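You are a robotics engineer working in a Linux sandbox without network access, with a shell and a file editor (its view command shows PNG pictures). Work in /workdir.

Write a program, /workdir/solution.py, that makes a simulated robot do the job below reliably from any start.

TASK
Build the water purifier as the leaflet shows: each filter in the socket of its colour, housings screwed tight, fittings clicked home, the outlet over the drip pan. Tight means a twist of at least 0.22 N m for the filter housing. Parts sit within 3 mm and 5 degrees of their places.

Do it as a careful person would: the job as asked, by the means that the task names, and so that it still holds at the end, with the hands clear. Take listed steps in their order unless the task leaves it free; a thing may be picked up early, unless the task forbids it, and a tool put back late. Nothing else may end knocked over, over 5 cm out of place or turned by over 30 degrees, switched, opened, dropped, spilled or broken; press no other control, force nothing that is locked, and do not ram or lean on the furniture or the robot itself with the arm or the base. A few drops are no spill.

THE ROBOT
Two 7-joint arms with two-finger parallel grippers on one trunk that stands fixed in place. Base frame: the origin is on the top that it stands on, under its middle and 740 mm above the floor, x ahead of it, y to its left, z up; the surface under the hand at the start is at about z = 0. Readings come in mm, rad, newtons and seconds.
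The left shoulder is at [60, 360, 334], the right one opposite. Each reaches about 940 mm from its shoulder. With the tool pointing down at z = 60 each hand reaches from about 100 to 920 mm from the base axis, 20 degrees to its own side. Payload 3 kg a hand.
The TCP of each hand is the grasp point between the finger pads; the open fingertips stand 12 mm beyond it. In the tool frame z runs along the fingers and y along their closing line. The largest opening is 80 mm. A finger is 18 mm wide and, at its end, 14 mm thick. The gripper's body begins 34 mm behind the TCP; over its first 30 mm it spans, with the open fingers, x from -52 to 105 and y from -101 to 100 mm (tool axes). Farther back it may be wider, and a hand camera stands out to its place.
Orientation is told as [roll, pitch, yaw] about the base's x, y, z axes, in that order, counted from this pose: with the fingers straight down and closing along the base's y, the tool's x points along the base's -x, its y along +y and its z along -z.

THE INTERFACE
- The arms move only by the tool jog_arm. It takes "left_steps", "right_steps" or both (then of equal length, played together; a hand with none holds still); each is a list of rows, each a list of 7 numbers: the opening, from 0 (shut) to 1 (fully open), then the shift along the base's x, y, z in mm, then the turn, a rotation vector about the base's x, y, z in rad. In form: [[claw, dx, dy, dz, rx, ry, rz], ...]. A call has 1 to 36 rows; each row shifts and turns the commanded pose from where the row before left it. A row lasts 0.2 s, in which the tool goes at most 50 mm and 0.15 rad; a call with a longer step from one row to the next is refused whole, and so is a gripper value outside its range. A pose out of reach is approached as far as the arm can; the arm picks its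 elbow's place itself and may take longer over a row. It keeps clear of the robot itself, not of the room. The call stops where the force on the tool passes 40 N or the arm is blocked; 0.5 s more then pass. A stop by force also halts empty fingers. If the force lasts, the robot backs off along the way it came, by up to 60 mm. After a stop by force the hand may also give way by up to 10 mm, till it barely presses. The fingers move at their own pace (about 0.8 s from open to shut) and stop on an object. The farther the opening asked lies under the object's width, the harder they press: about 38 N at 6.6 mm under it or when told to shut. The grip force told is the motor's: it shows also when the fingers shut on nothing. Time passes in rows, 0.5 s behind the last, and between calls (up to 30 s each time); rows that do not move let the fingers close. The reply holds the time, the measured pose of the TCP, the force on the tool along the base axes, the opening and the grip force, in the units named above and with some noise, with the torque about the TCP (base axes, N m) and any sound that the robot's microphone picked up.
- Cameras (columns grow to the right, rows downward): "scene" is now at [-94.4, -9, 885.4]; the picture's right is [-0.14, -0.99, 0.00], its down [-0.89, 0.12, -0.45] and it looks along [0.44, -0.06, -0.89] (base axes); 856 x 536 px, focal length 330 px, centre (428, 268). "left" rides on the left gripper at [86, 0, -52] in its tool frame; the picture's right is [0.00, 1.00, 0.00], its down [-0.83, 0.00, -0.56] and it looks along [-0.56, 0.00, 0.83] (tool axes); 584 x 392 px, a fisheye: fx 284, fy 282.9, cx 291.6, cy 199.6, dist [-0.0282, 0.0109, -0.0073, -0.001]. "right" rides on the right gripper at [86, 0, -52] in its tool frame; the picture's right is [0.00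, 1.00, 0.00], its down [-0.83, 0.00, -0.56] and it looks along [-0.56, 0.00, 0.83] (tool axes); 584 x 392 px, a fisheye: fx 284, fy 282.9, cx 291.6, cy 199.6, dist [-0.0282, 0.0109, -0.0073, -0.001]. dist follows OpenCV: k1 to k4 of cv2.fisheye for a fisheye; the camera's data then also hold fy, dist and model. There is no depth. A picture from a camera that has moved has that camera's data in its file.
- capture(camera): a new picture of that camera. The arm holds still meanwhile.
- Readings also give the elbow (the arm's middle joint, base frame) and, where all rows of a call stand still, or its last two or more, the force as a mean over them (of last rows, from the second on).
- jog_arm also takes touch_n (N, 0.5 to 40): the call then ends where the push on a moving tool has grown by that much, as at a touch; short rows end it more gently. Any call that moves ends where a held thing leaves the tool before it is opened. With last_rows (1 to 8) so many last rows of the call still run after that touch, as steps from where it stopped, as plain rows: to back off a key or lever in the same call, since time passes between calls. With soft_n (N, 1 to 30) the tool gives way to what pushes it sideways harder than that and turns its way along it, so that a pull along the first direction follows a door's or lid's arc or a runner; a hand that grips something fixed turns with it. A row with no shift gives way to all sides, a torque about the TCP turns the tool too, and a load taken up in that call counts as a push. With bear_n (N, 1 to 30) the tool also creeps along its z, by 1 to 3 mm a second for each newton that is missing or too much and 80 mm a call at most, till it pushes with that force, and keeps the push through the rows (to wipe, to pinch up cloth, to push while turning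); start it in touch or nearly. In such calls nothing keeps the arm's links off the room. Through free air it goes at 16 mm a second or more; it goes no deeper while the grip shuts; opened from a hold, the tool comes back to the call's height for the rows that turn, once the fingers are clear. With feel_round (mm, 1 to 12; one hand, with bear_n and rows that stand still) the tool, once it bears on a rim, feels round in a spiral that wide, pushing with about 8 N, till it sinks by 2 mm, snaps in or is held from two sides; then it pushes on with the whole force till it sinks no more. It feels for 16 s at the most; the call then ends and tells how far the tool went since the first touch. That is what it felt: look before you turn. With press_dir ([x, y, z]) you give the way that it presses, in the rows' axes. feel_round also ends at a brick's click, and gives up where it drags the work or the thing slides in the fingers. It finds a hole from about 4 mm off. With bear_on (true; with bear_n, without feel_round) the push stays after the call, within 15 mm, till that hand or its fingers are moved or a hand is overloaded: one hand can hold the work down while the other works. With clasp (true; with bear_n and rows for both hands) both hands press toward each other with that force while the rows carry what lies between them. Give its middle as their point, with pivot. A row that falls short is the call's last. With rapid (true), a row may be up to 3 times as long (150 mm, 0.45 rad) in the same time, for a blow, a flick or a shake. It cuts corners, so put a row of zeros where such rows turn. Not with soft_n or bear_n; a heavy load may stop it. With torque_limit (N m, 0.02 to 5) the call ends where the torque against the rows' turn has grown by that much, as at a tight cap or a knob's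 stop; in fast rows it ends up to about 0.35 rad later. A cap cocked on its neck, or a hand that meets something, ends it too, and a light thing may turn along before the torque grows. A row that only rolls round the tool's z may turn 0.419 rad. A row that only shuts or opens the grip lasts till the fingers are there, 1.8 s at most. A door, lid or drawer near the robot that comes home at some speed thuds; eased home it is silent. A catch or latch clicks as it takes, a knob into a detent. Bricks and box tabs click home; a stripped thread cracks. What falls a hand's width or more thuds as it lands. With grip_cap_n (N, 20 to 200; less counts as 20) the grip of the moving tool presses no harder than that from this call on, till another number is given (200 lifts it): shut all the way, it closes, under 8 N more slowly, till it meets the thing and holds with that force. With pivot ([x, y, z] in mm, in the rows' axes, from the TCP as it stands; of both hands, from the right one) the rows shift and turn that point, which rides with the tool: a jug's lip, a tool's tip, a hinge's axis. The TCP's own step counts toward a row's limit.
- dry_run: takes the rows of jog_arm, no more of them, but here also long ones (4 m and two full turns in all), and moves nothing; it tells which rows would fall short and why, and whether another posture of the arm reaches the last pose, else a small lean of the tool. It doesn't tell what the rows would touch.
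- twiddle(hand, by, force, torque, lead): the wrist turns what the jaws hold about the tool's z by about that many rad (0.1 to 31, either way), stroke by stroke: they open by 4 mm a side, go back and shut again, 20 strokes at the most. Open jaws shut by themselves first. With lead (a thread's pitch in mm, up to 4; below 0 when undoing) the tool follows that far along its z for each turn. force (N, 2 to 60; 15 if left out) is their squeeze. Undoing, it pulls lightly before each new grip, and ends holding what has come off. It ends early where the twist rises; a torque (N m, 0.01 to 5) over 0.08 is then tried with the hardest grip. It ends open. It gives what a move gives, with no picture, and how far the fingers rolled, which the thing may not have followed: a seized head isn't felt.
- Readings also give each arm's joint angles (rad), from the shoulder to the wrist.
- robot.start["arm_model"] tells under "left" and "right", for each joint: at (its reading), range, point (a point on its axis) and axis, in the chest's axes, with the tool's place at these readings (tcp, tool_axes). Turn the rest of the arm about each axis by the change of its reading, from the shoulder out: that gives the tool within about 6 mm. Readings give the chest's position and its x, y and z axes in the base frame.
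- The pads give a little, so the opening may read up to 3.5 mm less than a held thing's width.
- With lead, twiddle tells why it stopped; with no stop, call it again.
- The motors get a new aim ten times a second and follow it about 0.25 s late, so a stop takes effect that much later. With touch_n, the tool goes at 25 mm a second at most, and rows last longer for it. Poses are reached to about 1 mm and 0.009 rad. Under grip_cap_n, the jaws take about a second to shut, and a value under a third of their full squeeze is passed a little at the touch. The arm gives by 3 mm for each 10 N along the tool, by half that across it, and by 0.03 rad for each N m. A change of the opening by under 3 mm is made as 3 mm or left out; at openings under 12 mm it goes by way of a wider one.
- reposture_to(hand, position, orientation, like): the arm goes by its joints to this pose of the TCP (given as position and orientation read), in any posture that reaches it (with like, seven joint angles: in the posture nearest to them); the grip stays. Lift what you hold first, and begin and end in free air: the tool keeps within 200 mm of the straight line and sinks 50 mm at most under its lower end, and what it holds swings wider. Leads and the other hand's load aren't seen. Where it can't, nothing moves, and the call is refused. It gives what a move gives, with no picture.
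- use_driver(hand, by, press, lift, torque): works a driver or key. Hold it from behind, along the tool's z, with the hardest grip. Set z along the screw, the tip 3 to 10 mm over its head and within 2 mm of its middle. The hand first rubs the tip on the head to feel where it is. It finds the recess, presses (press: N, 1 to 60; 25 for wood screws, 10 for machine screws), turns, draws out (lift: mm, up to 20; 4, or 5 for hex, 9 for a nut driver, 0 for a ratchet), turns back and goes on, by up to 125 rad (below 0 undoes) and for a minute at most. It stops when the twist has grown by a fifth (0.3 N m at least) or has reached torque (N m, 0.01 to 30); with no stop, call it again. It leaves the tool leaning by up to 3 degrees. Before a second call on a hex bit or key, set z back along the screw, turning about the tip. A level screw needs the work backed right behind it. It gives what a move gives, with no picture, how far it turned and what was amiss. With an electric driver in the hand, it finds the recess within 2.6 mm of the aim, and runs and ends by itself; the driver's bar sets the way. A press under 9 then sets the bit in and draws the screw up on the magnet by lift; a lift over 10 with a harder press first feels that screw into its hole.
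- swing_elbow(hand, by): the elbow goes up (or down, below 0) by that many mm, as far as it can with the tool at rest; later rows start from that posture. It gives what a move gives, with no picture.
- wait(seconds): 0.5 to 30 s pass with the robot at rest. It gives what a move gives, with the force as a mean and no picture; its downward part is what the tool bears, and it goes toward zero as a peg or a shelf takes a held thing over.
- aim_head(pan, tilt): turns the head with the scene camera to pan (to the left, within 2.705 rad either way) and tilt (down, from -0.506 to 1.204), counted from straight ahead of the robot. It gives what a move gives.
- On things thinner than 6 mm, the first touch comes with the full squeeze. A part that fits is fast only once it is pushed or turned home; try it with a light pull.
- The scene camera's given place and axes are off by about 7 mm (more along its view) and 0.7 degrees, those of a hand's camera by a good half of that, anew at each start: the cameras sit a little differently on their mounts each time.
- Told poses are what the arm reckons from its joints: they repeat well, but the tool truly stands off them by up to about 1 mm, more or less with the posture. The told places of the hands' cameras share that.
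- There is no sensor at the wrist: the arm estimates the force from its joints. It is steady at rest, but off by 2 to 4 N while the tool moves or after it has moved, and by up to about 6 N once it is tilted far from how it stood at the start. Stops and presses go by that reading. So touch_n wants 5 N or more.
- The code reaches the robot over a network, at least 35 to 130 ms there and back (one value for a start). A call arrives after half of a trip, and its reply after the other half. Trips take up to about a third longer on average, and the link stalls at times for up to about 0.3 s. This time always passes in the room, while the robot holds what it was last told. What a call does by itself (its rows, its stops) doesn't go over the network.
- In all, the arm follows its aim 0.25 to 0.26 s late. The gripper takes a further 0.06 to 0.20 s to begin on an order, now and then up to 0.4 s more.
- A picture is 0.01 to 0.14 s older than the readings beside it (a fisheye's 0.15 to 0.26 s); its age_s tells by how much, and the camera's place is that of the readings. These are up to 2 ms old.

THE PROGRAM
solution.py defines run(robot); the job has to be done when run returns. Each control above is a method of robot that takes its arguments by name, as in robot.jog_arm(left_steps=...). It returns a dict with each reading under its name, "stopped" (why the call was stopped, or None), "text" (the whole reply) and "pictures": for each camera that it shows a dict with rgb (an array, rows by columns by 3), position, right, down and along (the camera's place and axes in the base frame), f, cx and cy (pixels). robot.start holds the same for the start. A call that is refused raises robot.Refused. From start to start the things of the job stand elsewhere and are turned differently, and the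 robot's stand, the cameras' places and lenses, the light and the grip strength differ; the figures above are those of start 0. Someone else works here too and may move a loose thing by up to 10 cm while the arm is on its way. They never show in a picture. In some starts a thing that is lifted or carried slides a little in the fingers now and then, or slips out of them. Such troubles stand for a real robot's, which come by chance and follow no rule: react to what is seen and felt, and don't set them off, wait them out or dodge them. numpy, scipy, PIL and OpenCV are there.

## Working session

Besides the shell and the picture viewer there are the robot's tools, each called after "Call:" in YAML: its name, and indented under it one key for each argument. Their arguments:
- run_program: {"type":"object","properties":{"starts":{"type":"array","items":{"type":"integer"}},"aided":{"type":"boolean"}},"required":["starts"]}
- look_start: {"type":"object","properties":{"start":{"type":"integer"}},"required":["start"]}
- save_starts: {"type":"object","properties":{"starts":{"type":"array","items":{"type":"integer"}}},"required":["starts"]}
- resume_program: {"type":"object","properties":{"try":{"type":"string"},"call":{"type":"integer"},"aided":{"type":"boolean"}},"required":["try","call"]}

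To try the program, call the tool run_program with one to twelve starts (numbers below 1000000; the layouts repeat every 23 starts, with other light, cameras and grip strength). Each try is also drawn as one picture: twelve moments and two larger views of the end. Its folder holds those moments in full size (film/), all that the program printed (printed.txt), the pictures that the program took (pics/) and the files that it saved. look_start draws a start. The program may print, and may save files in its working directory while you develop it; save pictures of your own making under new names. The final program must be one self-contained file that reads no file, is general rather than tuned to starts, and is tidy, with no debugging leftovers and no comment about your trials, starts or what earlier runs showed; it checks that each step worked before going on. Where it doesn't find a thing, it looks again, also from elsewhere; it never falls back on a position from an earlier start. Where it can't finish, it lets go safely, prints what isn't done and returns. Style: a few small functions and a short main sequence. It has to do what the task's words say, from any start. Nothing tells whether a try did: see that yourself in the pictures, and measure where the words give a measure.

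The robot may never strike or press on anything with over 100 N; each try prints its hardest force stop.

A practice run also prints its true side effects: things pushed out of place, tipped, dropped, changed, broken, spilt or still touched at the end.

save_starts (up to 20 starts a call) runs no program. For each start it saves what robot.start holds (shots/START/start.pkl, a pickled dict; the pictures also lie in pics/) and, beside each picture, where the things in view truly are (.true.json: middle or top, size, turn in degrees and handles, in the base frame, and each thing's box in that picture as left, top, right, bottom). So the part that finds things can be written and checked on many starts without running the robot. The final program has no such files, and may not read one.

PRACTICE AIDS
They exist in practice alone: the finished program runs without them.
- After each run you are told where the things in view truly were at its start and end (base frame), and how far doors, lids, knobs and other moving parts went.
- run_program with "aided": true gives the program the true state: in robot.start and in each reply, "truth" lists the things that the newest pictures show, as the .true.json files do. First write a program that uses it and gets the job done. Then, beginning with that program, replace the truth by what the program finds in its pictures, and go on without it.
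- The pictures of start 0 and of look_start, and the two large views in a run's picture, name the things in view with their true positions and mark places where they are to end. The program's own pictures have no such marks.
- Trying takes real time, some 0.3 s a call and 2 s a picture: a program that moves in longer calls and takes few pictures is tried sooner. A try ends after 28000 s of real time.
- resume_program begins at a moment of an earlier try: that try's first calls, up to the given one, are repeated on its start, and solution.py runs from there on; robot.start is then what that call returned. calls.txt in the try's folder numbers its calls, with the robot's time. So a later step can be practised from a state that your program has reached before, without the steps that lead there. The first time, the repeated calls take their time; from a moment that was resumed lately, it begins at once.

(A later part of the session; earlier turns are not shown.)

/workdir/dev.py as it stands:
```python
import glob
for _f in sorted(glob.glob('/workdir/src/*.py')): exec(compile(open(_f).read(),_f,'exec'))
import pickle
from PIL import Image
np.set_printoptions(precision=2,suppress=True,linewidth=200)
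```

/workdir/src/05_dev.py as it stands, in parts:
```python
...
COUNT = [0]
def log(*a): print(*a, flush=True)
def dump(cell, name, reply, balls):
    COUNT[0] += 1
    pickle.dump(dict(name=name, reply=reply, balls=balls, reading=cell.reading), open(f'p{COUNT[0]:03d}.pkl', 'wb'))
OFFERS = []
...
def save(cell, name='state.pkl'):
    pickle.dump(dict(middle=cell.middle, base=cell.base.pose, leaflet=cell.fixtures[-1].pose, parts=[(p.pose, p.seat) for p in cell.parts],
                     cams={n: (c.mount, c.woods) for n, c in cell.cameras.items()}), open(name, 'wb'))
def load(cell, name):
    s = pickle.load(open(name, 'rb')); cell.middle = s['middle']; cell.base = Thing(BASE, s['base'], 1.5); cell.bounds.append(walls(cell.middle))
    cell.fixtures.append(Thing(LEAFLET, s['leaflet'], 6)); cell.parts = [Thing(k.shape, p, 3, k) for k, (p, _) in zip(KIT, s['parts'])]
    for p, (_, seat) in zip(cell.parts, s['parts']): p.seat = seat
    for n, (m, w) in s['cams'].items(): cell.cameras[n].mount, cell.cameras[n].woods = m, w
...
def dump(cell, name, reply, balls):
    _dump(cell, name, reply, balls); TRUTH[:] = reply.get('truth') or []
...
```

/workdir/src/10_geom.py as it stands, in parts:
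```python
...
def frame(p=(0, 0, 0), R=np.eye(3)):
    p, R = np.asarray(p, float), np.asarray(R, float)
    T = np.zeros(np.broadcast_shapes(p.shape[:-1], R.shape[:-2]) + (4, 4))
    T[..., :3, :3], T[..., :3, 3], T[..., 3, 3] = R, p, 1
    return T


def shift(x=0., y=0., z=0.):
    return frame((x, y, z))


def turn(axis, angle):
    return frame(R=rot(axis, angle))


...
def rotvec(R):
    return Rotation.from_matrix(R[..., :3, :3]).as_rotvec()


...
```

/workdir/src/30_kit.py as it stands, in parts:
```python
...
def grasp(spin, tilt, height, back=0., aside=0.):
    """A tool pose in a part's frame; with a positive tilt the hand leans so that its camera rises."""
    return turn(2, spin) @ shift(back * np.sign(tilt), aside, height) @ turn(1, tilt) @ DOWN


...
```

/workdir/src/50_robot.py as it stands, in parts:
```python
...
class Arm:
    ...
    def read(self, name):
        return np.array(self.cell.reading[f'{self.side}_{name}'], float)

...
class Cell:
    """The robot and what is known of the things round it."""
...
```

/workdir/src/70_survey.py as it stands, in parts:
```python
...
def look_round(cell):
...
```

View /workdir/v/a.png

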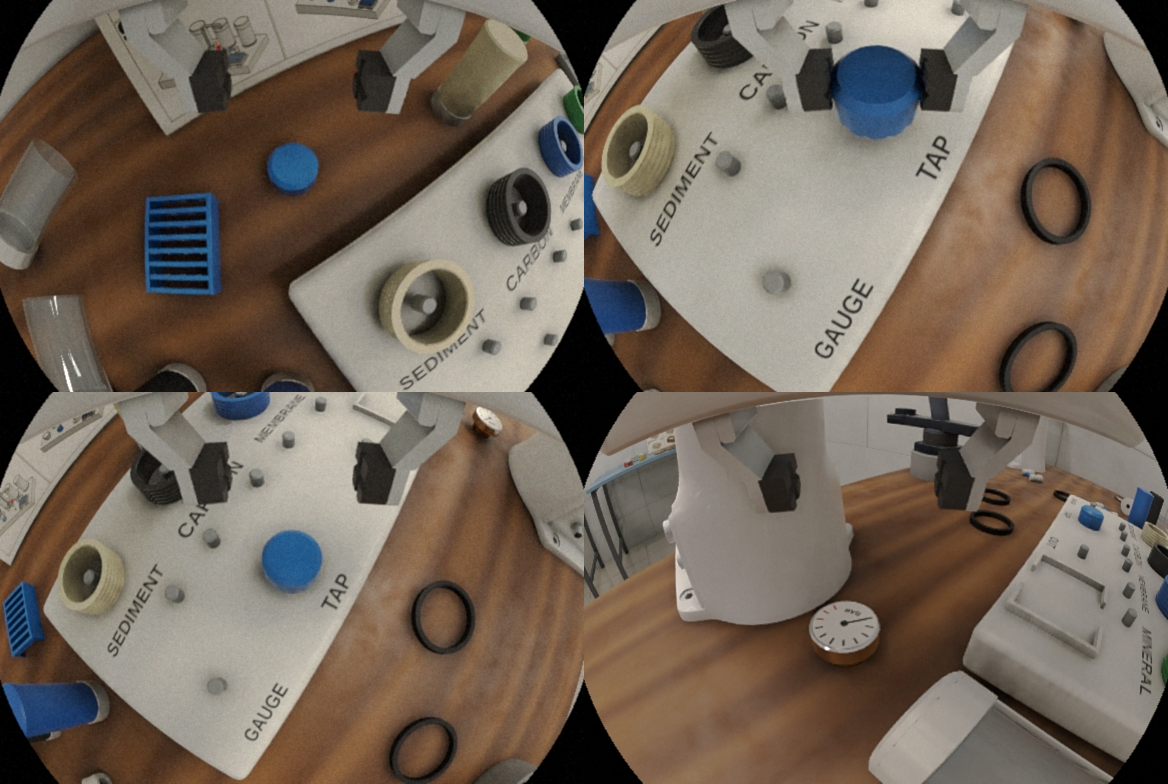

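View /workdir/runs/014_start0/film.png

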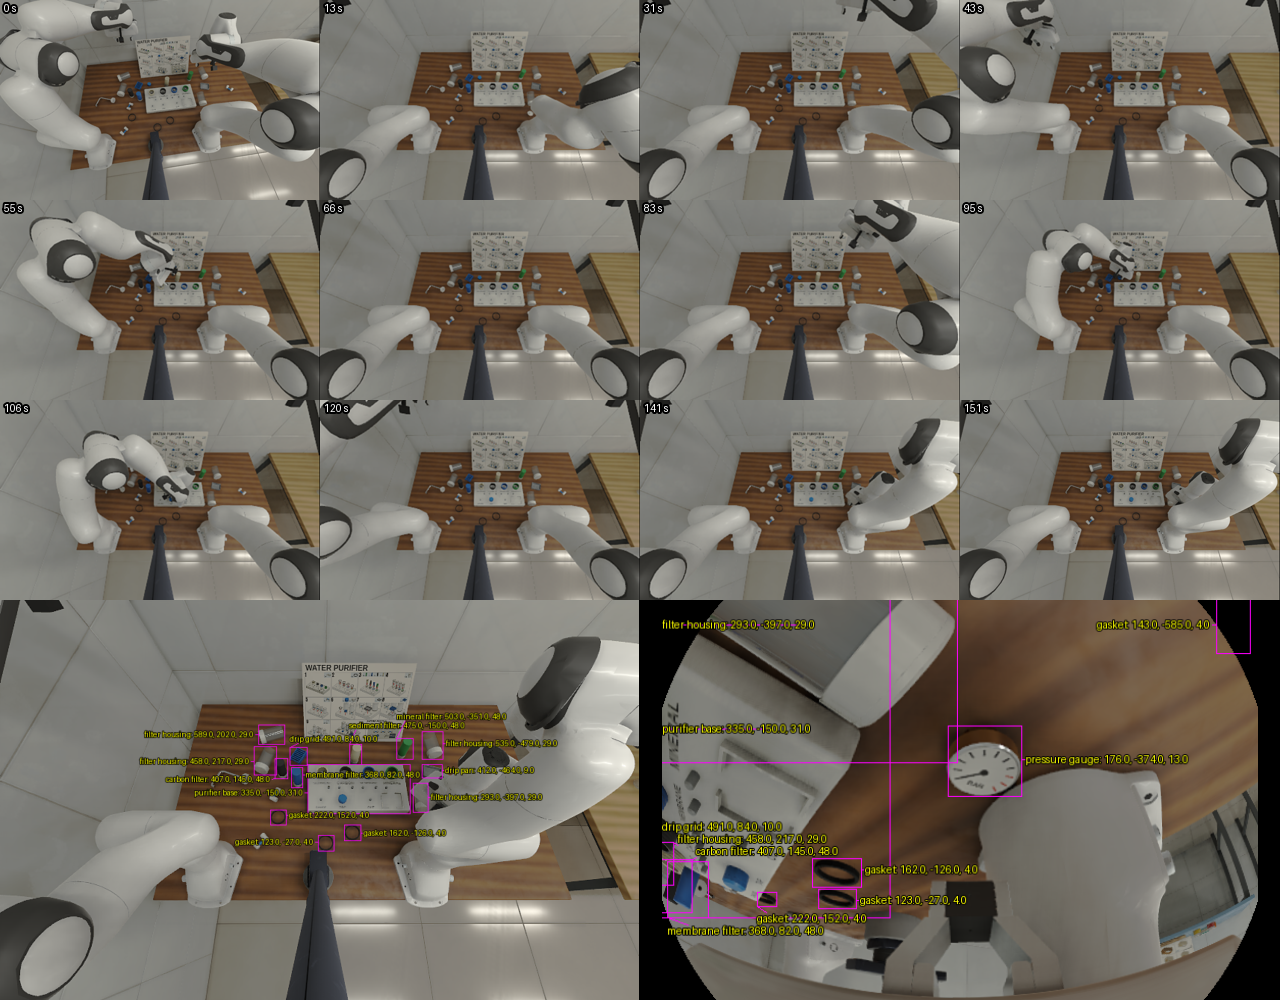

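```bash
cd /workdir && cp solution.py old/exp_fit1.py && sed -n '92,103p' runs/014_start0/calls.txt && cat > solution.py <<'EOF'
import sys; sys.path.insert(0,'/workdir')
from dev import *
def run(robot):
    cell=Cell(robot); load(cell,'/workdir/runs/013_start0/state.pkl'); R,L=cell.arms
    log(R.joints,p6(R.tool))
    for row in ([0,0,-5],[5,0,0],[-5,0,0],[0,0,5]):
        r=robot.dry_run(right_steps=[[.6,*row,0,0,0]]*10); log(row,{k:v for k,v in r.items() if k not in('truth','pictures')})
EOF
```

```text
92 115.4 s jog_arm
93 118.0 s reposture_to
94 120.2 s reposture_to
95 121.5 s reposture_to
96 124.9 s reposture_to
97 126.8 s reposture_to
98 128.1 s reposture_to
99 129.3 s reposture_to
100 132.3 s jog_arm
101 133.4 s wait
102 133.5 s capture
103 134.9 s reposture_to
```

Call:
resume_program:
  try: "014_start0"
  call: 93

```text
start 0: the program ran to its end; ended at 119 s after 4 calls; force stops 0; side effects: none; picture: runs/015_start0/film.png
truly, at the start (base frame, mm): purifier base middle [335.0, -150.0, 31.0], turned -90.0 degrees; gasket middle [222.0, 152.0, 4.0], turned 126.0 degrees; sediment filter middle [475.0, -150.0, 48.0], turned -61.0 degrees; gasket middle [162.0, -126.0, 4.0], turned -73.0 degrees; carbon filter middle [407.0, 145.0, 48.0], turned -2.0 degrees; gasket middle [123.0, -27.0, 4.0], turned 76.0 degrees; membrane filter middle [368.0, 82.0, 48.0], turned -120.0 degrees; gasket middle [143.0, -585.0, 4.0], turned 117.0 degrees; mineral filter middle [503.0, -351.0, 48.0], turned 84.0 degrees; drip pan middle [412.0, -464.0, 9.0], turned 74.0 degrees; drip grid middle [491.0, 84.0, 10.0], turned -29.0 degrees; filter housing middle [458.0, 217.0, 29.0], turned -17.0 degrees; filter housing middle [535.0, -479.0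, 29.0], turned 6.0 degrees; filter housing middle [589.0, 202.0, 29.0], turned -70.0 degrees; filter housing middle [293.0, -397.0, 29.0], turned -3.0 degrees; pressure gauge middle [176.0, -374.0, 13.0], turned -160.0 degrees
truly, at the end (base frame, mm): purifier base middle [335.0, -150.0, 31.0], turned -90.0 degrees; gasket middle [222.0, 152.0, 4.0], turned 126.0 degrees; sediment filter middle [475.0, -150.0, 48.0], turned -61.0 degrees; gasket middle [162.0, -126.0, 4.0], turned -73.0 degrees; carbon filter middle [407.0, 145.0, 48.0], turned -2.0 degrees; gasket middle [123.0, -27.0, 4.0], turned 76.0 degrees; membrane filter middle [368.0, 82.0, 48.0], turned -120.0 degrees; mineral filter middle [503.0, -351.0, 48.0], turned 84.0 degrees; drip pan middle [412.0, -464.0, 9.0], turned 74.0 degrees; drip grid middle [491.0, 84.0, 10.0], turned -29.0 degrees; filter housing middle [458.0, 217.0, 29.0], turned -17.0 degrees; filter housing middle [535.0, -479.0, 29.0], turned 6.0 degrees; filter housing middle [589.0, 202.0, 29.0], turned -70.0 degrees; filter housing middle [293.0, -397.0, 29.0], turned -3.0 degrees; pressure gauge middle [176.0, -374.0, 13.0], turned -160.0 degrees; flow knob middle [277.0, -90.0, 50.0], turned 61.0 degrees
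[ 0.   -0.9  -0.    2.1   0.    1.31  0.  ] [ 386.2  -359.9   697.6    -0.05  143.5     0.14]
[0, 0, -5] {'stopped': None, 'text': 'every row is in reach', 'every row is in reach': ''}
[5, 0, 0] {'stopped': None, 'text': 'every row is in reach', 'every row is in reach': ''}
[-5, 0, 0] {'stopped': None, 'text': 'every row is in reach', 'every row is in reach': ''}
[0, 0, 5] {'stopped': None, 'text': 'every row is in reach', 'every row is in reach': ''}
```

```bash
cd /workdir && cat > solution.py <<'EOF'
import sys; sys.path.insert(0,'/workdir')
from dev import *
def run(robot):
    cell=Cell(robot); load(cell,'/workdir/runs/013_start0/state.pkl'); R,L=cell.arms
    out=[]
    for arm,c,name in ((R,(60,-360),'own'),(R,(0,0),'post'),(L,(0,0),'post'),(R,(60,360),'other')):
      for head in ((0,45,90,-60) if name=='own' else (0,-45) if name=='post' else (-90,-45)):
        for spin,tilt in ((0,0),(0,-30),(180,0),(180,35),(90,0)):
            h=np.radians(head); d=np.array([np.cos(h),np.sin(h),0])
            T=frame((*c,25))@turn(2,h)@shift(260)@grasp(np.radians(spin+180),np.radians(tilt),0)
            way=np.r_[(T-arm.tool)[:3,3],rotvec(T@inv(arm.tool))]
            rows=[[.7,*map(float,way)]]+[[.7,*map(float,-6*d),0,0,0]]*33
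            try: t=robot.dry_run(**{arm.side+'_steps':rows})['text']
            except robot.Refused as e: t='REF '+str(e)
            out.append((arm.side,name,head,spin,tilt,t))
    pickle.dump(out,open('probe.pkl','wb')); log(out[0])
EOF
```

```text
(no output)
```

Call:
resume_program:
  try: "014_start0"
  call: 93

```text
start 0: the program ran to its end; ended at 123 s after 50 calls; force stops 0; side effects: none; picture: runs/016_start0/film.png
truly, at the start (base frame, mm): purifier base middle [335.0, -150.0, 31.0], turned -90.0 degrees; gasket middle [222.0, 152.0, 4.0], turned 126.0 degrees; sediment filter middle [475.0, -150.0, 48.0], turned -61.0 degrees; gasket middle [162.0, -126.0, 4.0], turned -73.0 degrees; carbon filter middle [407.0, 145.0, 48.0], turned -2.0 degrees; gasket middle [123.0, -27.0, 4.0], turned 76.0 degrees; membrane filter middle [368.0, 82.0, 48.0], turned -120.0 degrees; gasket middle [143.0, -585.0, 4.0], turned 117.0 degrees; mineral filter middle [503.0, -351.0, 48.0], turned 84.0 degrees; drip pan middle [412.0, -464.0, 9.0], turned 74.0 degrees; drip grid middle [491.0, 84.0, 10.0], turned -29.0 degrees; filter housing middle [458.0, 217.0, 29.0], turned -17.0 degrees; filter housing middle [535.0, -479.0, 29.0], turned 6.0 degrees; filter housing middle [589.0, 202.0, 29.0], turned -70.0 degrees; filter housing middle [293.0, -397.0, 29.0], turned -3.0 degrees; pressure gauge middle [176.0, -374.0, 13.0], turned -160.0 degrees
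truly, at the end (base frame, mm): purifier base middle [335.0, -150.0, 31.0], turned -90.0 degrees; gasket middle [222.0, 152.0, 4.0], turned 126.0 degrees; sediment filter middle [475.0, -150.0, 48.0], turned -61.0 degrees; gasket middle [162.0, -126.0, 4.0], turned -73.0 degrees; carbon filter middle [407.0, 145.0, 48.0], turned -2.0 degrees; gasket middle [123.0, -27.0, 4.0], turned 76.0 degrees; membrane filter middle [368.0, 82.0, 48.0], turned -120.0 degrees; mineral filter middle [503.0, -351.0, 48.0], turned 84.0 degrees; drip pan middle [412.0, -464.0, 9.0], turned 74.0 degrees; drip grid middle [491.0, 84.0, 10.0], turned -29.0 degrees; filter housing middle [458.0, 217.0, 29.0], turned -17.0 degrees; filter housing middle [535.0, -479.0, 29.0], turned 6.0 degrees; filter housing middle [589.0, 202.0, 29.0], turned -70.0 degrees; filter housing middle [293.0, -397.0, 29.0], turned -3.0 degrees; pressure gauge middle [176.0, -374.0, 13.0], turned -160.0 degrees; flow knob middle [277.0, -90.0, 50.0], turned 61.0 degrees
('right', 'own', 0, 0, 0, 'right hand would fall short: row 1, 2, 3, 4, 5, 6, 7, 8, 9, 10, 11, 12, 13, 14, 15, 16, 17, 18, 19, 20, 21, 22, 23, 24, 25, 26, 27, 28, 29, 30, 31, 32, 33, 34 (row 1: joint 4, 7 at its end (1 is at the shoulder); short by 86.0 mm and 0.401 rad; no clear posture reaches the last pose from here)')
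```

```bash
cd /workdir && python - <<'EOF'
import pickle,re
for o in pickle.load(open('runs/016_start0/probe.pkl','rb')):
    t=o[-1]; m=re.search(r'row (\d+)',t); print(*o[:-1], 260-6*(int(m.group(1))-1) if m else '', t[t.find('('):][:120] if '(' in t else t)
EOF
```

```text
right own 0 0 0 260 (row 1: joint 4, 7 at its end (1 is at the shoulder); short by 86.0 mm and 0.401 rad; no clear posture reaches the last 
right own 0 0 -30 146 (row 20: joint 4, 7 at its end (1 is at the shoulder); short by 6.0 mm and 0.0 rad; no clear posture reaches the last po
right own 0 180 0 260 (row 1: the arm would meet the robot's body; short by 223.0 mm and 0.209 rad; no clear posture reaches the last pose fro
right own 0 180 35 146 (row 20: the arm would meet the robot's body; short by 6.0 mm and 0.0 rad; no clear posture reaches the last pose from h
right own 0 90 0 260 (row 1: the arm would meet the robot's body; short by 226.0 mm and 0.559 rad; no clear posture reaches the last pose fro
right own 45 0 0 152 (row 19: the arm would meet the robot's body; short by 4.0 mm and 0.0 rad; no clear posture reaches the last pose from h
right own 45 0 -30 260 (row 1: the arm would meet the robot's body; short by 111.0 mm and 0.367 rad; no clear posture reaches the last pose fro
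right own 45 180 0 260 (row 1: joint 2, 4 at its end (1 is at the shoulder); short by 262.0 mm and 0.367 rad; no clear posture reaches the last
right own 45 180 35 146 (row 20: the arm would meet the robot's body; short by 7.0 mm and 0.0 rad; no clear posture reaches the last pose from h
right own 45 90 0 260 (row 1: joint 2, 4 at its end (1 is at the shoulder); short by 233.0 mm and 0.314 rad; no clear posture reaches the last
right own 90 0 0 260 (row 1: joint 2, 4 at its end (1 is at the shoulder); short by 321.0 mm and 0.681 rad; no clear posture reaches the last
right own 90 0 -30 260 (row 1: the arm would meet the robot's body; short by 170.0 mm and 0.332 rad; no clear posture reaches the last pose fro
right own 90 180 0 260 (row 1: joint 2, 4 at its end (1 is at the shoulder); short by 394.0 mm and 0.838 rad; no clear posture reaches the last
right own 90 180 35 260 (row 1: the arm would meet the robot's body; short by 6.0 mm and 0.017 rad; no clear posture reaches the last pose from 
right own 90 90 0 260 (row 1: joint 2, 4 at its end (1 is at the shoulder); short by 367.0 mm and 0.297 rad; no clear posture reaches the last
right own -60 0 0 260 (row 1: joint 2, 4 at its end (1 is at the shoulder); short by 147.0 mm and 0.419 rad; no clear posture reaches the last
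right own -60 0 -30 146 (row 20: joint 4, 7 at its end (1 is at the shoulder); short by 6.0 mm and 0.0 rad; no clear posture reaches the last po
right own -60 180 0 260 (row 1: joint 2, 4 at its end (1 is at the shoulder); short by 306.0 mm and 0.506 rad; no clear posture reaches the last
right own -60 180 35 140 (row 21: the arm would meet the robot's body; short by 4.0 mm and 0.0 rad; no clear posture reaches the last pose from h
right own -60 90 0 260 (row 1: joint 2, 4 at its end (1 is at the shoulder); short by 324.0 mm and 1.169 rad; no clear posture reaches the last
right post 0 0 0 80 (row 31: the arm would meet the robot's body; short by 5.0 mm and 0.0 rad; no clear posture reaches the last pose from h
right post 0 0 -30  every row is in reach
right post 0 180 0 134 (row 22: the arm would meet the robot's body; short by 6.0 mm and 0.0 rad; no clear posture reaches the last pose from h
right post 0 180 35 62 (row 34: the arm would meet the robot's body; short by 3.0 mm and 0.0 rad; no clear posture reaches the last pose from h
right post 0 90 0 146 (row 20: the arm would meet the robot's body; short by 6.0 mm and 0.0 rad; no clear posture reaches the last pose from h
right post -45 0 0 260 (row 1: joint 2, 4 at its end (1 is at the shoulder); short by 341.0 mm and 1.117 rad; no clear posture reaches the last
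right post -45 0 -30 260 (row 1: the arm would meet the robot's body; short by 331.0 mm and 1.082 rad; another posture of the arm reaches the las
right post -45 180 0 260 (row 1: joint 2, 4 at its end (1 is at the shoulder); short by 307.0 mm and 0.419 rad; no clear posture reaches the last
right post -45 180 35 260 (row 1: joint 2, 4 at its end (1 is at the shoulder); short by 206.0 mm and 0.401 rad; no clear posture reaches the last
right post -45 90 0 260 (row 1: joint 2, 4 at its end (1 is at the shoulder); short by 271.0 mm and 0.89 rad; no clear posture reaches the last 
left post 0 0 0 80 (row 31: the arm would meet the robot's body; short by 6.0 mm and 0.0 rad; no clear posture reaches the last pose from h
left post 0 0 -30  every row is in reach
left post 0 180 0 134 (row 22: the arm would meet the robot's body; short by 8.0 mm and 0.0 rad; no clear posture reaches the last pose from h
left post 0 180 35 62 (row 34: the arm would meet the robot's body; short by 4.0 mm and 0.0 rad; no clear posture reaches the last pose from h
left post 0 90 0 128 (row 23: the arm would meet the robot's body; short by 8.0 mm and 0.0 rad; no clear posture reaches the last pose from h
left post -45 0 0 260 (row 1: the arm would meet the robot's body; short by 167.0 mm and 0.82 rad; no clear posture reaches the last pose from
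left post -45 0 -30 260 (row 1: the arm would meet the robot's body; short by 189.0 mm and 0.908 rad; another posture of the arm reaches the las
left post -45 180 0 134 (row 22: the arm would meet the robot's body; short by 6.0 mm and 0.0 rad; no clear posture reaches the last pose from h
left post -45 180 35  every row is in reach
left post -45 90 0 128 (row 23: the arm would meet the robot's body; short by 6.0 mm and 0.0 rad; no clear posture reaches the last pose from h
right other -90 0 0 152 (row 19: the arm would meet the robot's body; short by 4.0 mm and 0.0 rad; no clear posture reaches the last pose from h
right other -90 0 -30 260 (row 1: joint 2, 4 at its end (1 is at the shoulder); short by 424.0 mm and 0.75 rad; no clear posture reaches the last 
right other -90 180 0 260 (row 1: the arm would meet the robot's body; short by 244.0 mm and 0.454 rad; no clear posture reaches the last pose fro
right other -90 180 35 260 (row 1: the arm would meet the robot's body; short by 133.0 mm and 0.279 rad; no clear posture reaches the last pose fro
right other -90 90 0 260 (row 1: joint 1, 2 at its end (1 is at the shoulder); short by 112.0 mm and 0.401 rad; no clear posture reaches the last
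right other -45 0 0 152 (row 19: the arm would meet the robot's body; short by 4.0 mm and 0.0 rad; no clear posture reaches the last pose from h
right other -45 0 -30 122 (row 24: the arm would meet the robot's body; short by 4.0 mm and 0.0 rad; no clear posture reaches the last pose from h
right other -45 180 0 206 (row 10: the arm would meet the robot's body; short by 8.0 mm and 0.0 rad; no clear posture reaches the last pose from h
right other -45 180 35 146 (row 20: the arm would meet the robot's body; short by 8.0 mm and 0.0 rad; no clear posture reaches the last pose from h
right other -45 90 0 260 (row 1: the arm would meet the robot's body; short by 269.0 mm and 0.733 rad; no clear posture reaches the last pose fro
```

```bash
cd /workdir && python - <<'EOF'
p='src/05_dev.py'; s=open(p).read()
s=s.replace("def log(*a): print(*a, flush=True)","import os\ndef log(*a): print(*a, flush=True, **({'file': open('log.txt', 'a')} if '/runs/' in os.getcwd() else {}))")
open(p,'w').write(s)
EOF
cat > solution.py <<'EOF'
import sys; sys.path.insert(0,'/workdir')
from dev import *
import resource
def run(robot):
    cell=Cell(robot); look_round(cell); save(cell); print('lost',[p.kind.name for p in cell.parts if p.pose is None], 'weakest %.2f'%min(o[2] for o in OFFERS if o[3]), resource.getrusage(0).ru_maxrss//1000)
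EOF
cp solution.py old/survey_stub.py
```

```text
(no output)
```

Call:
run_program:
  starts: [1,2,3,5,6,7,8]

```text
start 1: the program ran to its end; ended at 79 s after 70 calls; force stops 0; side effects: none; picture: runs/017_start1/film.png
truly, at the start (base frame, mm): purifier base middle [298.0, 139.0, 31.0], turned 178.0 degrees; gasket middle [186.0, 392.0, 4.0], turned 180.0 degrees; sediment filter middle [324.0, -492.0, 48.0], turned -108.0 degrees; gasket middle [212.0, -169.0, 4.0], turned 30.0 degrees; carbon filter middle [370.0, 383.0, 48.0], turned -132.0 degrees; gasket middle [200.0, 513.0, 4.0], turned -73.0 degrees; membrane filter middle [306.0, 590.0, 48.0], turned 104.0 degrees; gasket middle [254.0, -48.0, 4.0], turned 28.0 degrees; mineral filter middle [290.0, -216.0, 48.0], turned 4.0 degrees; drip pan middle [392.0, -85.0, 9.0], turned -83.0 degrees; drip grid middle [310.0, 302.0, 10.0], turned 57.0 degrees; filter housing middle [639.0, 403.0, 29.0], turned -25.0 degrees; filter housing middle [515.0, -259.0, 29.0], turned -136.0 degrees; filter housing middle [344.0, 475.0, 29.0], turned 174.0 degrees; filter housing middle [538.0, -406.0, 29.0], turned 157.0 degrees; pressure gauge middle [126.0, -222.0, 13.0], turned 114.0 degrees
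truly, at the end (base frame, mm): purifier base middle [298.0, 139.0, 31.0], turned 178.0 degrees; gasket middle [186.0, 392.0, 4.0], turned 180.0 degrees; sediment filter middle [324.0, -492.0, 48.0], turned -108.0 degrees; gasket middle [212.0, -169.0, 4.0], turned 30.0 degrees; carbon filter middle [370.0, 383.0, 48.0], turned -132.0 degrees; gasket middle [200.0, 513.0, 4.0], turned -73.0 degrees; membrane filter middle [306.0, 590.0, 48.0], turned 104.0 degrees; gasket middle [254.0, -48.0, 4.0], turned 28.0 degrees; mineral filter middle [290.0, -216.0, 48.0], turned 4.0 degrees; drip pan middle [392.0, -85.0, 9.0], turned -83.0 degrees; drip grid middle [310.0, 302.0, 10.0], turned 57.0 degrees; filter housing middle [639.0, 403.0, 29.0], turned -25.0 degrees; filter housing middle [344.0, 475.0, 29.0], turned 174.0 degrees; pressure gauge middle [126.0, -222.0, 13.0], turned 114.0 degrees; flow knob middle [513.0, 429.0, 10.0], turned -110.0 degrees; outlet pipe middle [486.0, 528.0, 13.0], turned -15.0 degrees
lost [] weakest 0.57 378

start 2: the program ran to its end; ended at 79 s after 71 calls; force stops 0; side effects: none; picture: runs/017_start2/film.png
truly, at the start (base frame, mm): purifier base middle [323.0, -71.0, 31.0], turned -91.0 degrees; gasket middle [341.0, 480.0, 4.0], turned -148.0 degrees; sediment filter middle [421.0, -536.0, 48.0], turned 79.0 degrees; gasket middle [490.0, -56.0, 4.0], turned 24.0 degrees; carbon filter middle [237.0, 344.0, 48.0], turned 117.0 degrees; gasket middle [290.0, 191.0, 4.0], turned 37.0 degrees; membrane filter middle [296.0, 292.0, 48.0], turned 82.0 degrees; gasket middle [495.0, -445.0, 4.0], turned -44.0 degrees; mineral filter middle [397.0, -302.0, 48.0], turned 103.0 degrees; drip pan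 middle [479.0, -220.0, 9.0], turned -87.0 degrees; drip grid middle [495.0, 133.0, 10.0], turned -20.0 degrees; filter housing middle [165.0, 189.0, 29.0], turned -6.0 degrees; filter housing middle [246.0, -383.0, 29.0], turned 110.0 degrees; filter housing middle [477.0, 289.0, 29.0], turned 132.0 degrees; filter housing middle [249.0, -514.0, 29.0], turned -157.0 degrees; pressure gauge middle [338.0, -393.0, 13.0], turned -54.0 degrees
truly, at the end (base frame, mm): purifier base middle [323.0, -71.0, 31.0], turned -91.0 degrees; gasket middle [341.0, 480.0, 4.0], turned -148.0 degrees; sediment filter middle [421.0, -536.0, 48.0], turned 79.0 degrees; gasket middle [490.0, -56.0, 4.0], turned 24.0 degrees; carbon filter middle [237.0, 344.0, 48.0], turned 117.0 degrees; gasket middle [290.0, 191.0, 4.0], turned 37.0 degrees; membrane filter middle [296.0, 292.0, 48.0], turned 82.0 degrees; gasket middle [495.0, -445.0, 4.0], turned -44.0 degrees; mineral filter middle [397.0, -302.0, 48.0], turned 103.0 degrees; drip pan middle [479.0, -220.0, 9.0], turned -87.0 degrees; drip grid middle [495.0, 133.0, 10.0], turned -20.0 degrees; filter housing middle [165.0, 189.0, 29.0], turned -6.0 degrees; filter housing middle [246.0, -383.0, 29.0], turned 110.0 degrees; filter housing middle [477.0, 289.0, 29.0], turned 132.0 degrees; filter housing middle [249.0, -514.0, 29.0], turned -157.0 degrees; pressure gauge middle [338.0, -393.0, 13.0], turned -54.0 degrees
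lost [] weakest 0.77 396

start 3: the program ran to its end; ended at 84 s after 71 calls; force stops 0; side effects: none; picture: runs/017_start3/film.png
truly, at the start (base frame, mm): purifier base middle [335.0, -150.0, 31.0], turned -90.0 degrees; gasket middle [160.0, -138.0, 4.0], turned -60.0 degrees; sediment filter middle [552.0, -435.0, 48.0], turned 127.0 degrees; gasket middle [512.0, -344.0, 4.0], turned 65.0 degrees; carbon filter middle [369.0, 320.0, 48.0], turned 115.0 degrees; gasket middle [326.0, 178.0, 4.0], turned 176.0 degrees; membrane filter middle [461.0, 409.0, 48.0], turned -14.0 degrees; gasket middle [242.0, -458.0, 4.0], turned -24.0 degrees; mineral filter middle [373.0, -603.0, 48.0], turned 40.0 degrees; drip pan middle [496.0, -146.0, 9.0], turned 80.0 degrees; drip grid middle [469.0, 239.0, 10.0], turned 122.0 degrees; filter housing middle [514.0, 19.0, 29.0], turned 29.0 degrees; filter housing middle [538.0, -529.0, 29.0], turned 13.0 degrees; filter housing middle [67.0, 202.0, 29.0], turned -170.0 degrees; pressure gauge middle [329.0, -460.0, 13.0], turned 32.0 degrees; flow knob middle [192.0, -257.0, 10.0], turned 131.0 degrees
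truly, at the end (base frame, mm): purifier base middle [335.0, -150.0, 31.0], turned -90.0 degrees; gasket middle [160.0, -138.0, 4.0], turned -60.0 degrees; sediment filter middle [552.0, -435.0, 48.0], turned 127.0 degrees; gasket middle [512.0, -344.0, 4.0], turned 65.0 degrees; carbon filter middle [369.0, 320.0, 48.0], turned 115.0 degrees; gasket middle [326.0, 178.0, 4.0], turned 176.0 degrees; membrane filter middle [461.0, 409.0, 48.0], turned -14.0 degrees; gasket middle [242.0, -458.0, 4.0], turned -24.0 degrees; mineral filter middle [373.0, -603.0, 48.0], turned 40.0 degrees; drip pan middle [496.0, -146.0, 9.0], turned 80.0 degrees; drip grid middle [469.0, 239.0, 10.0], turned 122.0 degrees; filter housing middle [514.0, 19.0, 29.0], turned 29.0 degrees; filter housing middle [538.0, -529.0, 29.0], turned 13.0 degrees; filter housing middle [67.0, 202.0, 29.0], turned -170.0 degrees; pressure gauge middle [329.0, -460.0, 13.0], turned 32.0 degrees; flow knob middle [192.0, -257.0, 10.0], turned 131.0 degrees
lost [] weakest 0.73 394

start 5: the program ran to its end; ended at 83 s after 70 calls; force stops 0; side effects: none; picture: runs/017_start5/film.png
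truly, at the start (base frame, mm): purifier base middle [335.0, 250.0, 31.0], turned -90.0 degrees; gasket middle [118.0, 467.0, 4.0], turned 131.0 degrees; sediment filter middle [184.0, 18.0, 48.0], turned -79.0 degrees; gasket middle [97.0, 134.0, 4.0], turned -117.0 degrees; carbon filter middle [383.0, 647.0, 48.0], turned 162.0 degrees; gasket middle [413.0, 764.0, 4.0], turned 101.0 degrees; membrane filter middle [183.0, 371.0, 48.0], turned -113.0 degrees; gasket middle [138.0, -122.0, 4.0], turned 11.0 degrees; mineral filter middle [317.0, -317.0, 48.0], turned -131.0 degrees; drip pan middle [306.0, -33.0, 9.0], turned 0.0 degrees; drip grid middle [492.0, 270.0, 10.0], turned 109.0 degrees; filter housing middle [304.0, 548.0, 29.0], turned 16.0 degrees; filter housing middle [509.0, 146.0, 29.0], turned 9.0 degrees; filter housing middle [562.0, 554.0, 29.0], turned 152.0 degrees; filter housing middle [420.0, -94.0, 29.0], turned -13.0 degrees; pressure gauge middle [225.0, -56.0, 13.0], turned 57.0 degrees
truly, at the end (base frame, mm): purifier base middle [335.0, 250.0, 31.0], turned -90.0 degrees; gasket middle [118.0, 467.0, 4.0], turned 131.0 degrees; sediment filter middle [184.0, 18.0, 48.0], turned -79.0 degrees; gasket middle [97.0, 134.0, 4.0], turned -117.0 degrees; carbon filter middle [383.0, 647.0, 48.0], turned 162.0 degrees; gasket middle [413.0, 764.0, 4.0], turned 101.0 degrees; membrane filter middle [183.0, 371.0, 48.0], turned -113.0 degrees; gasket middle [138.0, -122.0, 4.0], turned 11.0 degrees; mineral filter middle [317.0, -317.0, 48.0], turned -131.0 degrees; drip pan middle [306.0, -33.0, 9.0], turned 0.0 degrees; drip grid middle [492.0, 270.0, 10.0], turned 109.0 degrees; filter housing middle [304.0, 548.0, 29.0], turned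 16.0 degrees; filter housing middle [509.0, 146.0, 29.0], turned 9.0 degrees; filter housing middle [562.0, 554.0, 29.0], turned 152.0 degrees; filter housing middle [420.0, -94.0, 29.0], turned -13.0 degrees; pressure gauge middle [225.0, -56.0, 13.0], turned 57.0 degrees
lost [] weakest 0.56 405

start 6: the program ran to its end; ended at 82 s after 77 calls; force stops 0; side effects: none; picture: runs/017_start6/film.png
truly, at the start (base frame, mm): purifier base middle [345.0, -21.0, 31.0], turned -90.0 degrees; gasket middle [377.0, 234.0, 4.0], turned -77.0 degrees; sediment filter middle [211.0, -330.0, 48.0], turned -86.0 degrees; gasket middle [125.0, -9.0, 4.0], turned -47.0 degrees; carbon filter middle [280.0, 307.0, 48.0], turned 18.0 degrees; gasket middle [468.0, 383.0, 4.0], turned -127.0 degrees; membrane filter middle [498.0, 12.0, 48.0], turned 101.0 degrees; gasket middle [307.0, -320.0, 4.0], turned 39.0 degrees; mineral filter middle [495.0, -61.0, 48.0], turned 86.0 degrees; drip pan middle [587.0, -338.0, 9.0], turned 83.0 degrees; drip grid middle [517.0, 289.0, 10.0], turned -17.0 degrees; filter housing middle [361.0, 398.0, 29.0], turned 121.0 degrees; filter housing middle [452.0, -267.0, 29.0], turned 171.0 degrees; filter housing middle [387.0, -432.0, 29.0], turned 111.0 degrees; pressure gauge middle [69.0, -184.0, 13.0], turned -3.0 degrees; flow knob middle [496.0, 214.0, 10.0], turned 92.0 degrees
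truly, at the end (base frame, mm): purifier base middle [345.0, -21.0, 31.0], turned -90.0 degrees; gasket middle [377.0, 234.0, 4.0], turned -77.0 degrees; sediment filter middle [211.0, -330.0, 48.0], turned -86.0 degrees; gasket middle [125.0, -9.0, 4.0], turned -47.0 degrees; carbon filter middle [280.0, 307.0, 48.0], turned 18.0 degrees; gasket middle [468.0, 383.0, 4.0], turned -127.0 degrees; membrane filter middle [498.0, 12.0, 48.0], turned 101.0 degrees; gasket middle [307.0, -320.0, 4.0], turned 39.0 degrees; mineral filter middle [495.0, -61.0, 48.0], turned 86.0 degrees; drip pan middle [587.0, -338.0, 9.0], turned 83.0 degrees; drip grid middle [517.0, 289.0, 10.0], turned -17.0 degrees; filter housing middle [361.0, 398.0, 29.0], turned 121.0 degrees; filter housing middle [452.0, -267.0, 29.0], turned 171.0 degrees; filter housing middle [387.0, -432.0, 29.0], turned 111.0 degrees; pressure gauge middle [69.0, -184.0, 13.0], turned -3.0 degrees; flow knob middle [496.0, 214.0, 10.0], turned 92.0 degrees
lost [] weakest 0.76 379

start 7: the program ran to its end; ended at 81 s after 69 calls; force stops 0; side effects: none; picture: runs/017_start7/film.png
truly, at the start (base frame, mm): purifier base middle [335.0, 250.0, 31.0], turned -90.0 degrees; gasket middle [158.0, 484.0, 4.0], turned -110.0 degrees; sediment filter middle [191.0, -143.0, 48.0], turned -77.0 degrees; gasket middle [286.0, -30.0, 4.0], turned 5.0 degrees; carbon filter middle [498.0, 333.0, 48.0], turned 32.0 degrees; gasket middle [240.0, 584.0, 4.0], turned -51.0 degrees; membrane filter middle [360.0, 651.0, 48.0], turned 150.0 degrees; gasket middle [170.0, 250.0, 4.0], turned 88.0 degrees; mineral filter middle [172.0, -252.0, 48.0], turned 9.0 degrees; drip pan middle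 [493.0, 97.0, 9.0], turned 59.0 degrees; drip grid middle [554.0, 596.0, 10.0], turned 156.0 degrees; filter housing middle [364.0, 554.0, 29.0], turned 90.0 degrees; filter housing middle [402.0, -161.0, 29.0], turned 174.0 degrees; filter housing middle [582.0, 714.0, 29.0], turned -158.0 degrees; filter housing middle [569.0, -63.0, 29.0], turned 34.0 degrees; pressure gauge middle [286.0, -152.0, 13.0], turned -74.0 degrees
truly, at the end (base frame, mm): purifier base middle [335.0, 250.0, 31.0], turned -90.0 degrees; gasket middle [158.0, 484.0, 4.0], turned -110.0 degrees; sediment filter middle [191.0, -143.0, 48.0], turned -77.0 degrees; gasket middle [286.0, -30.0, 4.0], turned 5.0 degrees; carbon filter middle [498.0, 333.0, 48.0], turned 32.0 degrees; gasket middle [240.0, 584.0, 4.0], turned -51.0 degrees; membrane filter middle [360.0, 651.0, 48.0], turned 150.0 degrees; gasket middle [170.0, 250.0, 4.0], turned 88.0 degrees; mineral filter middle [172.0, -252.0, 48.0], turned 9.0 degrees; drip pan middle [493.0, 97.0, 9.0], turned 59.0 degrees; drip grid middle [554.0, 596.0, 10.0], turned 156.0 degrees; filter housing middle [364.0, 554.0, 29.0], turned 90.0 degrees; filter housing middle [402.0, -161.0, 29.0], turned 174.0 degrees; filter housing middle [582.0, 714.0, 29.0], turned -158.0 degrees; pressure gauge middle [286.0, -152.0, 13.0], turned -74.0 degrees; flow knob middle [274.0, 483.0, 10.0], turned 177.0 degrees
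lost [] weakest 0.73 382

start 8: the program ran to its end; ended at 82 s after 72 calls; force stops 0; side effects: none; picture: runs/017_start8/film.png
truly, at the start (base frame, mm): purifier base middle [335.0, -46.0, 31.0], turned -92.0 degrees; gasket middle [87.0, 175.0, 4.0], turned 100.0 degrees; sediment filter middle [265.0, -423.0, 48.0], turned -26.0 degrees; gasket middle [124.0, -113.0, 4.0], turned -156.0 degrees; carbon filter middle [218.0, 310.0, 48.0], turned -145.0 degrees; gasket middle [138.0, 3.0, 4.0], turned -91.0 degrees; membrane filter middle [490.0, 117.0, 48.0], turned -8.0 degrees; gasket middle [359.0, -432.0, 4.0], turned 155.0 degrees; mineral filter middle [344.0, -309.0, 48.0], turned 72.0 degrees; drip pan middle [590.0, -379.0, 9.0], turned -114.0 degrees; drip grid middle [605.0, 237.0, 10.0], turned -141.0 degrees; filter housing middle [333.0, 298.0, 29.0], turned -169.0 degrees; filter housing middle [154.0, -232.0, 29.0], turned 100.0 degrees; filter housing middle [465.0, 291.0, 29.0], turned 107.0 degrees; filter housing middle [500.0, -494.0, 29.0], turned -68.0 degrees; flow knob middle [494.0, -24.0, 10.0], turned 82.0 degrees
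truly, at the end (base frame, mm): purifier base middle [335.0, -46.0, 31.0], turned -92.0 degrees; gasket middle [87.0, 175.0, 4.0], turned 100.0 degrees; sediment filter middle [265.0, -423.0, 48.0], turned -26.0 degrees; gasket middle [124.0, -113.0, 4.0], turned -156.0 degrees; carbon filter middle [218.0, 310.0, 48.0], turned -145.0 degrees; gasket middle [138.0, 3.0, 4.0], turned -91.0 degrees; membrane filter middle [490.0, 117.0, 48.0], turned -8.0 degrees; gasket middle [359.0, -432.0, 4.0], turned 155.0 degrees; mineral filter middle [344.0, -309.0, 48.0], turned 72.0 degrees; drip grid middle [605.0, 237.0, 10.0], turned -141.0 degrees; filter housing middle [333.0, 298.0, 29.0], turned -169.0 degrees; filter housing middle [154.0, -232.0, 29.0], turned 100.0 degrees; filter housing middle [465.0, 291.0, 29.0], turned 107.0 degrees; filter housing middle [500.0, -494.0, 29.0], turned -68.0 degrees; flow knob middle [494.0, -24.0, 10.0], turned 82.0 degrees; outlet pipe middle [459.0, 525.0, 13.0], turned 23.0 degrees
lost [] weakest 0.71 386
```

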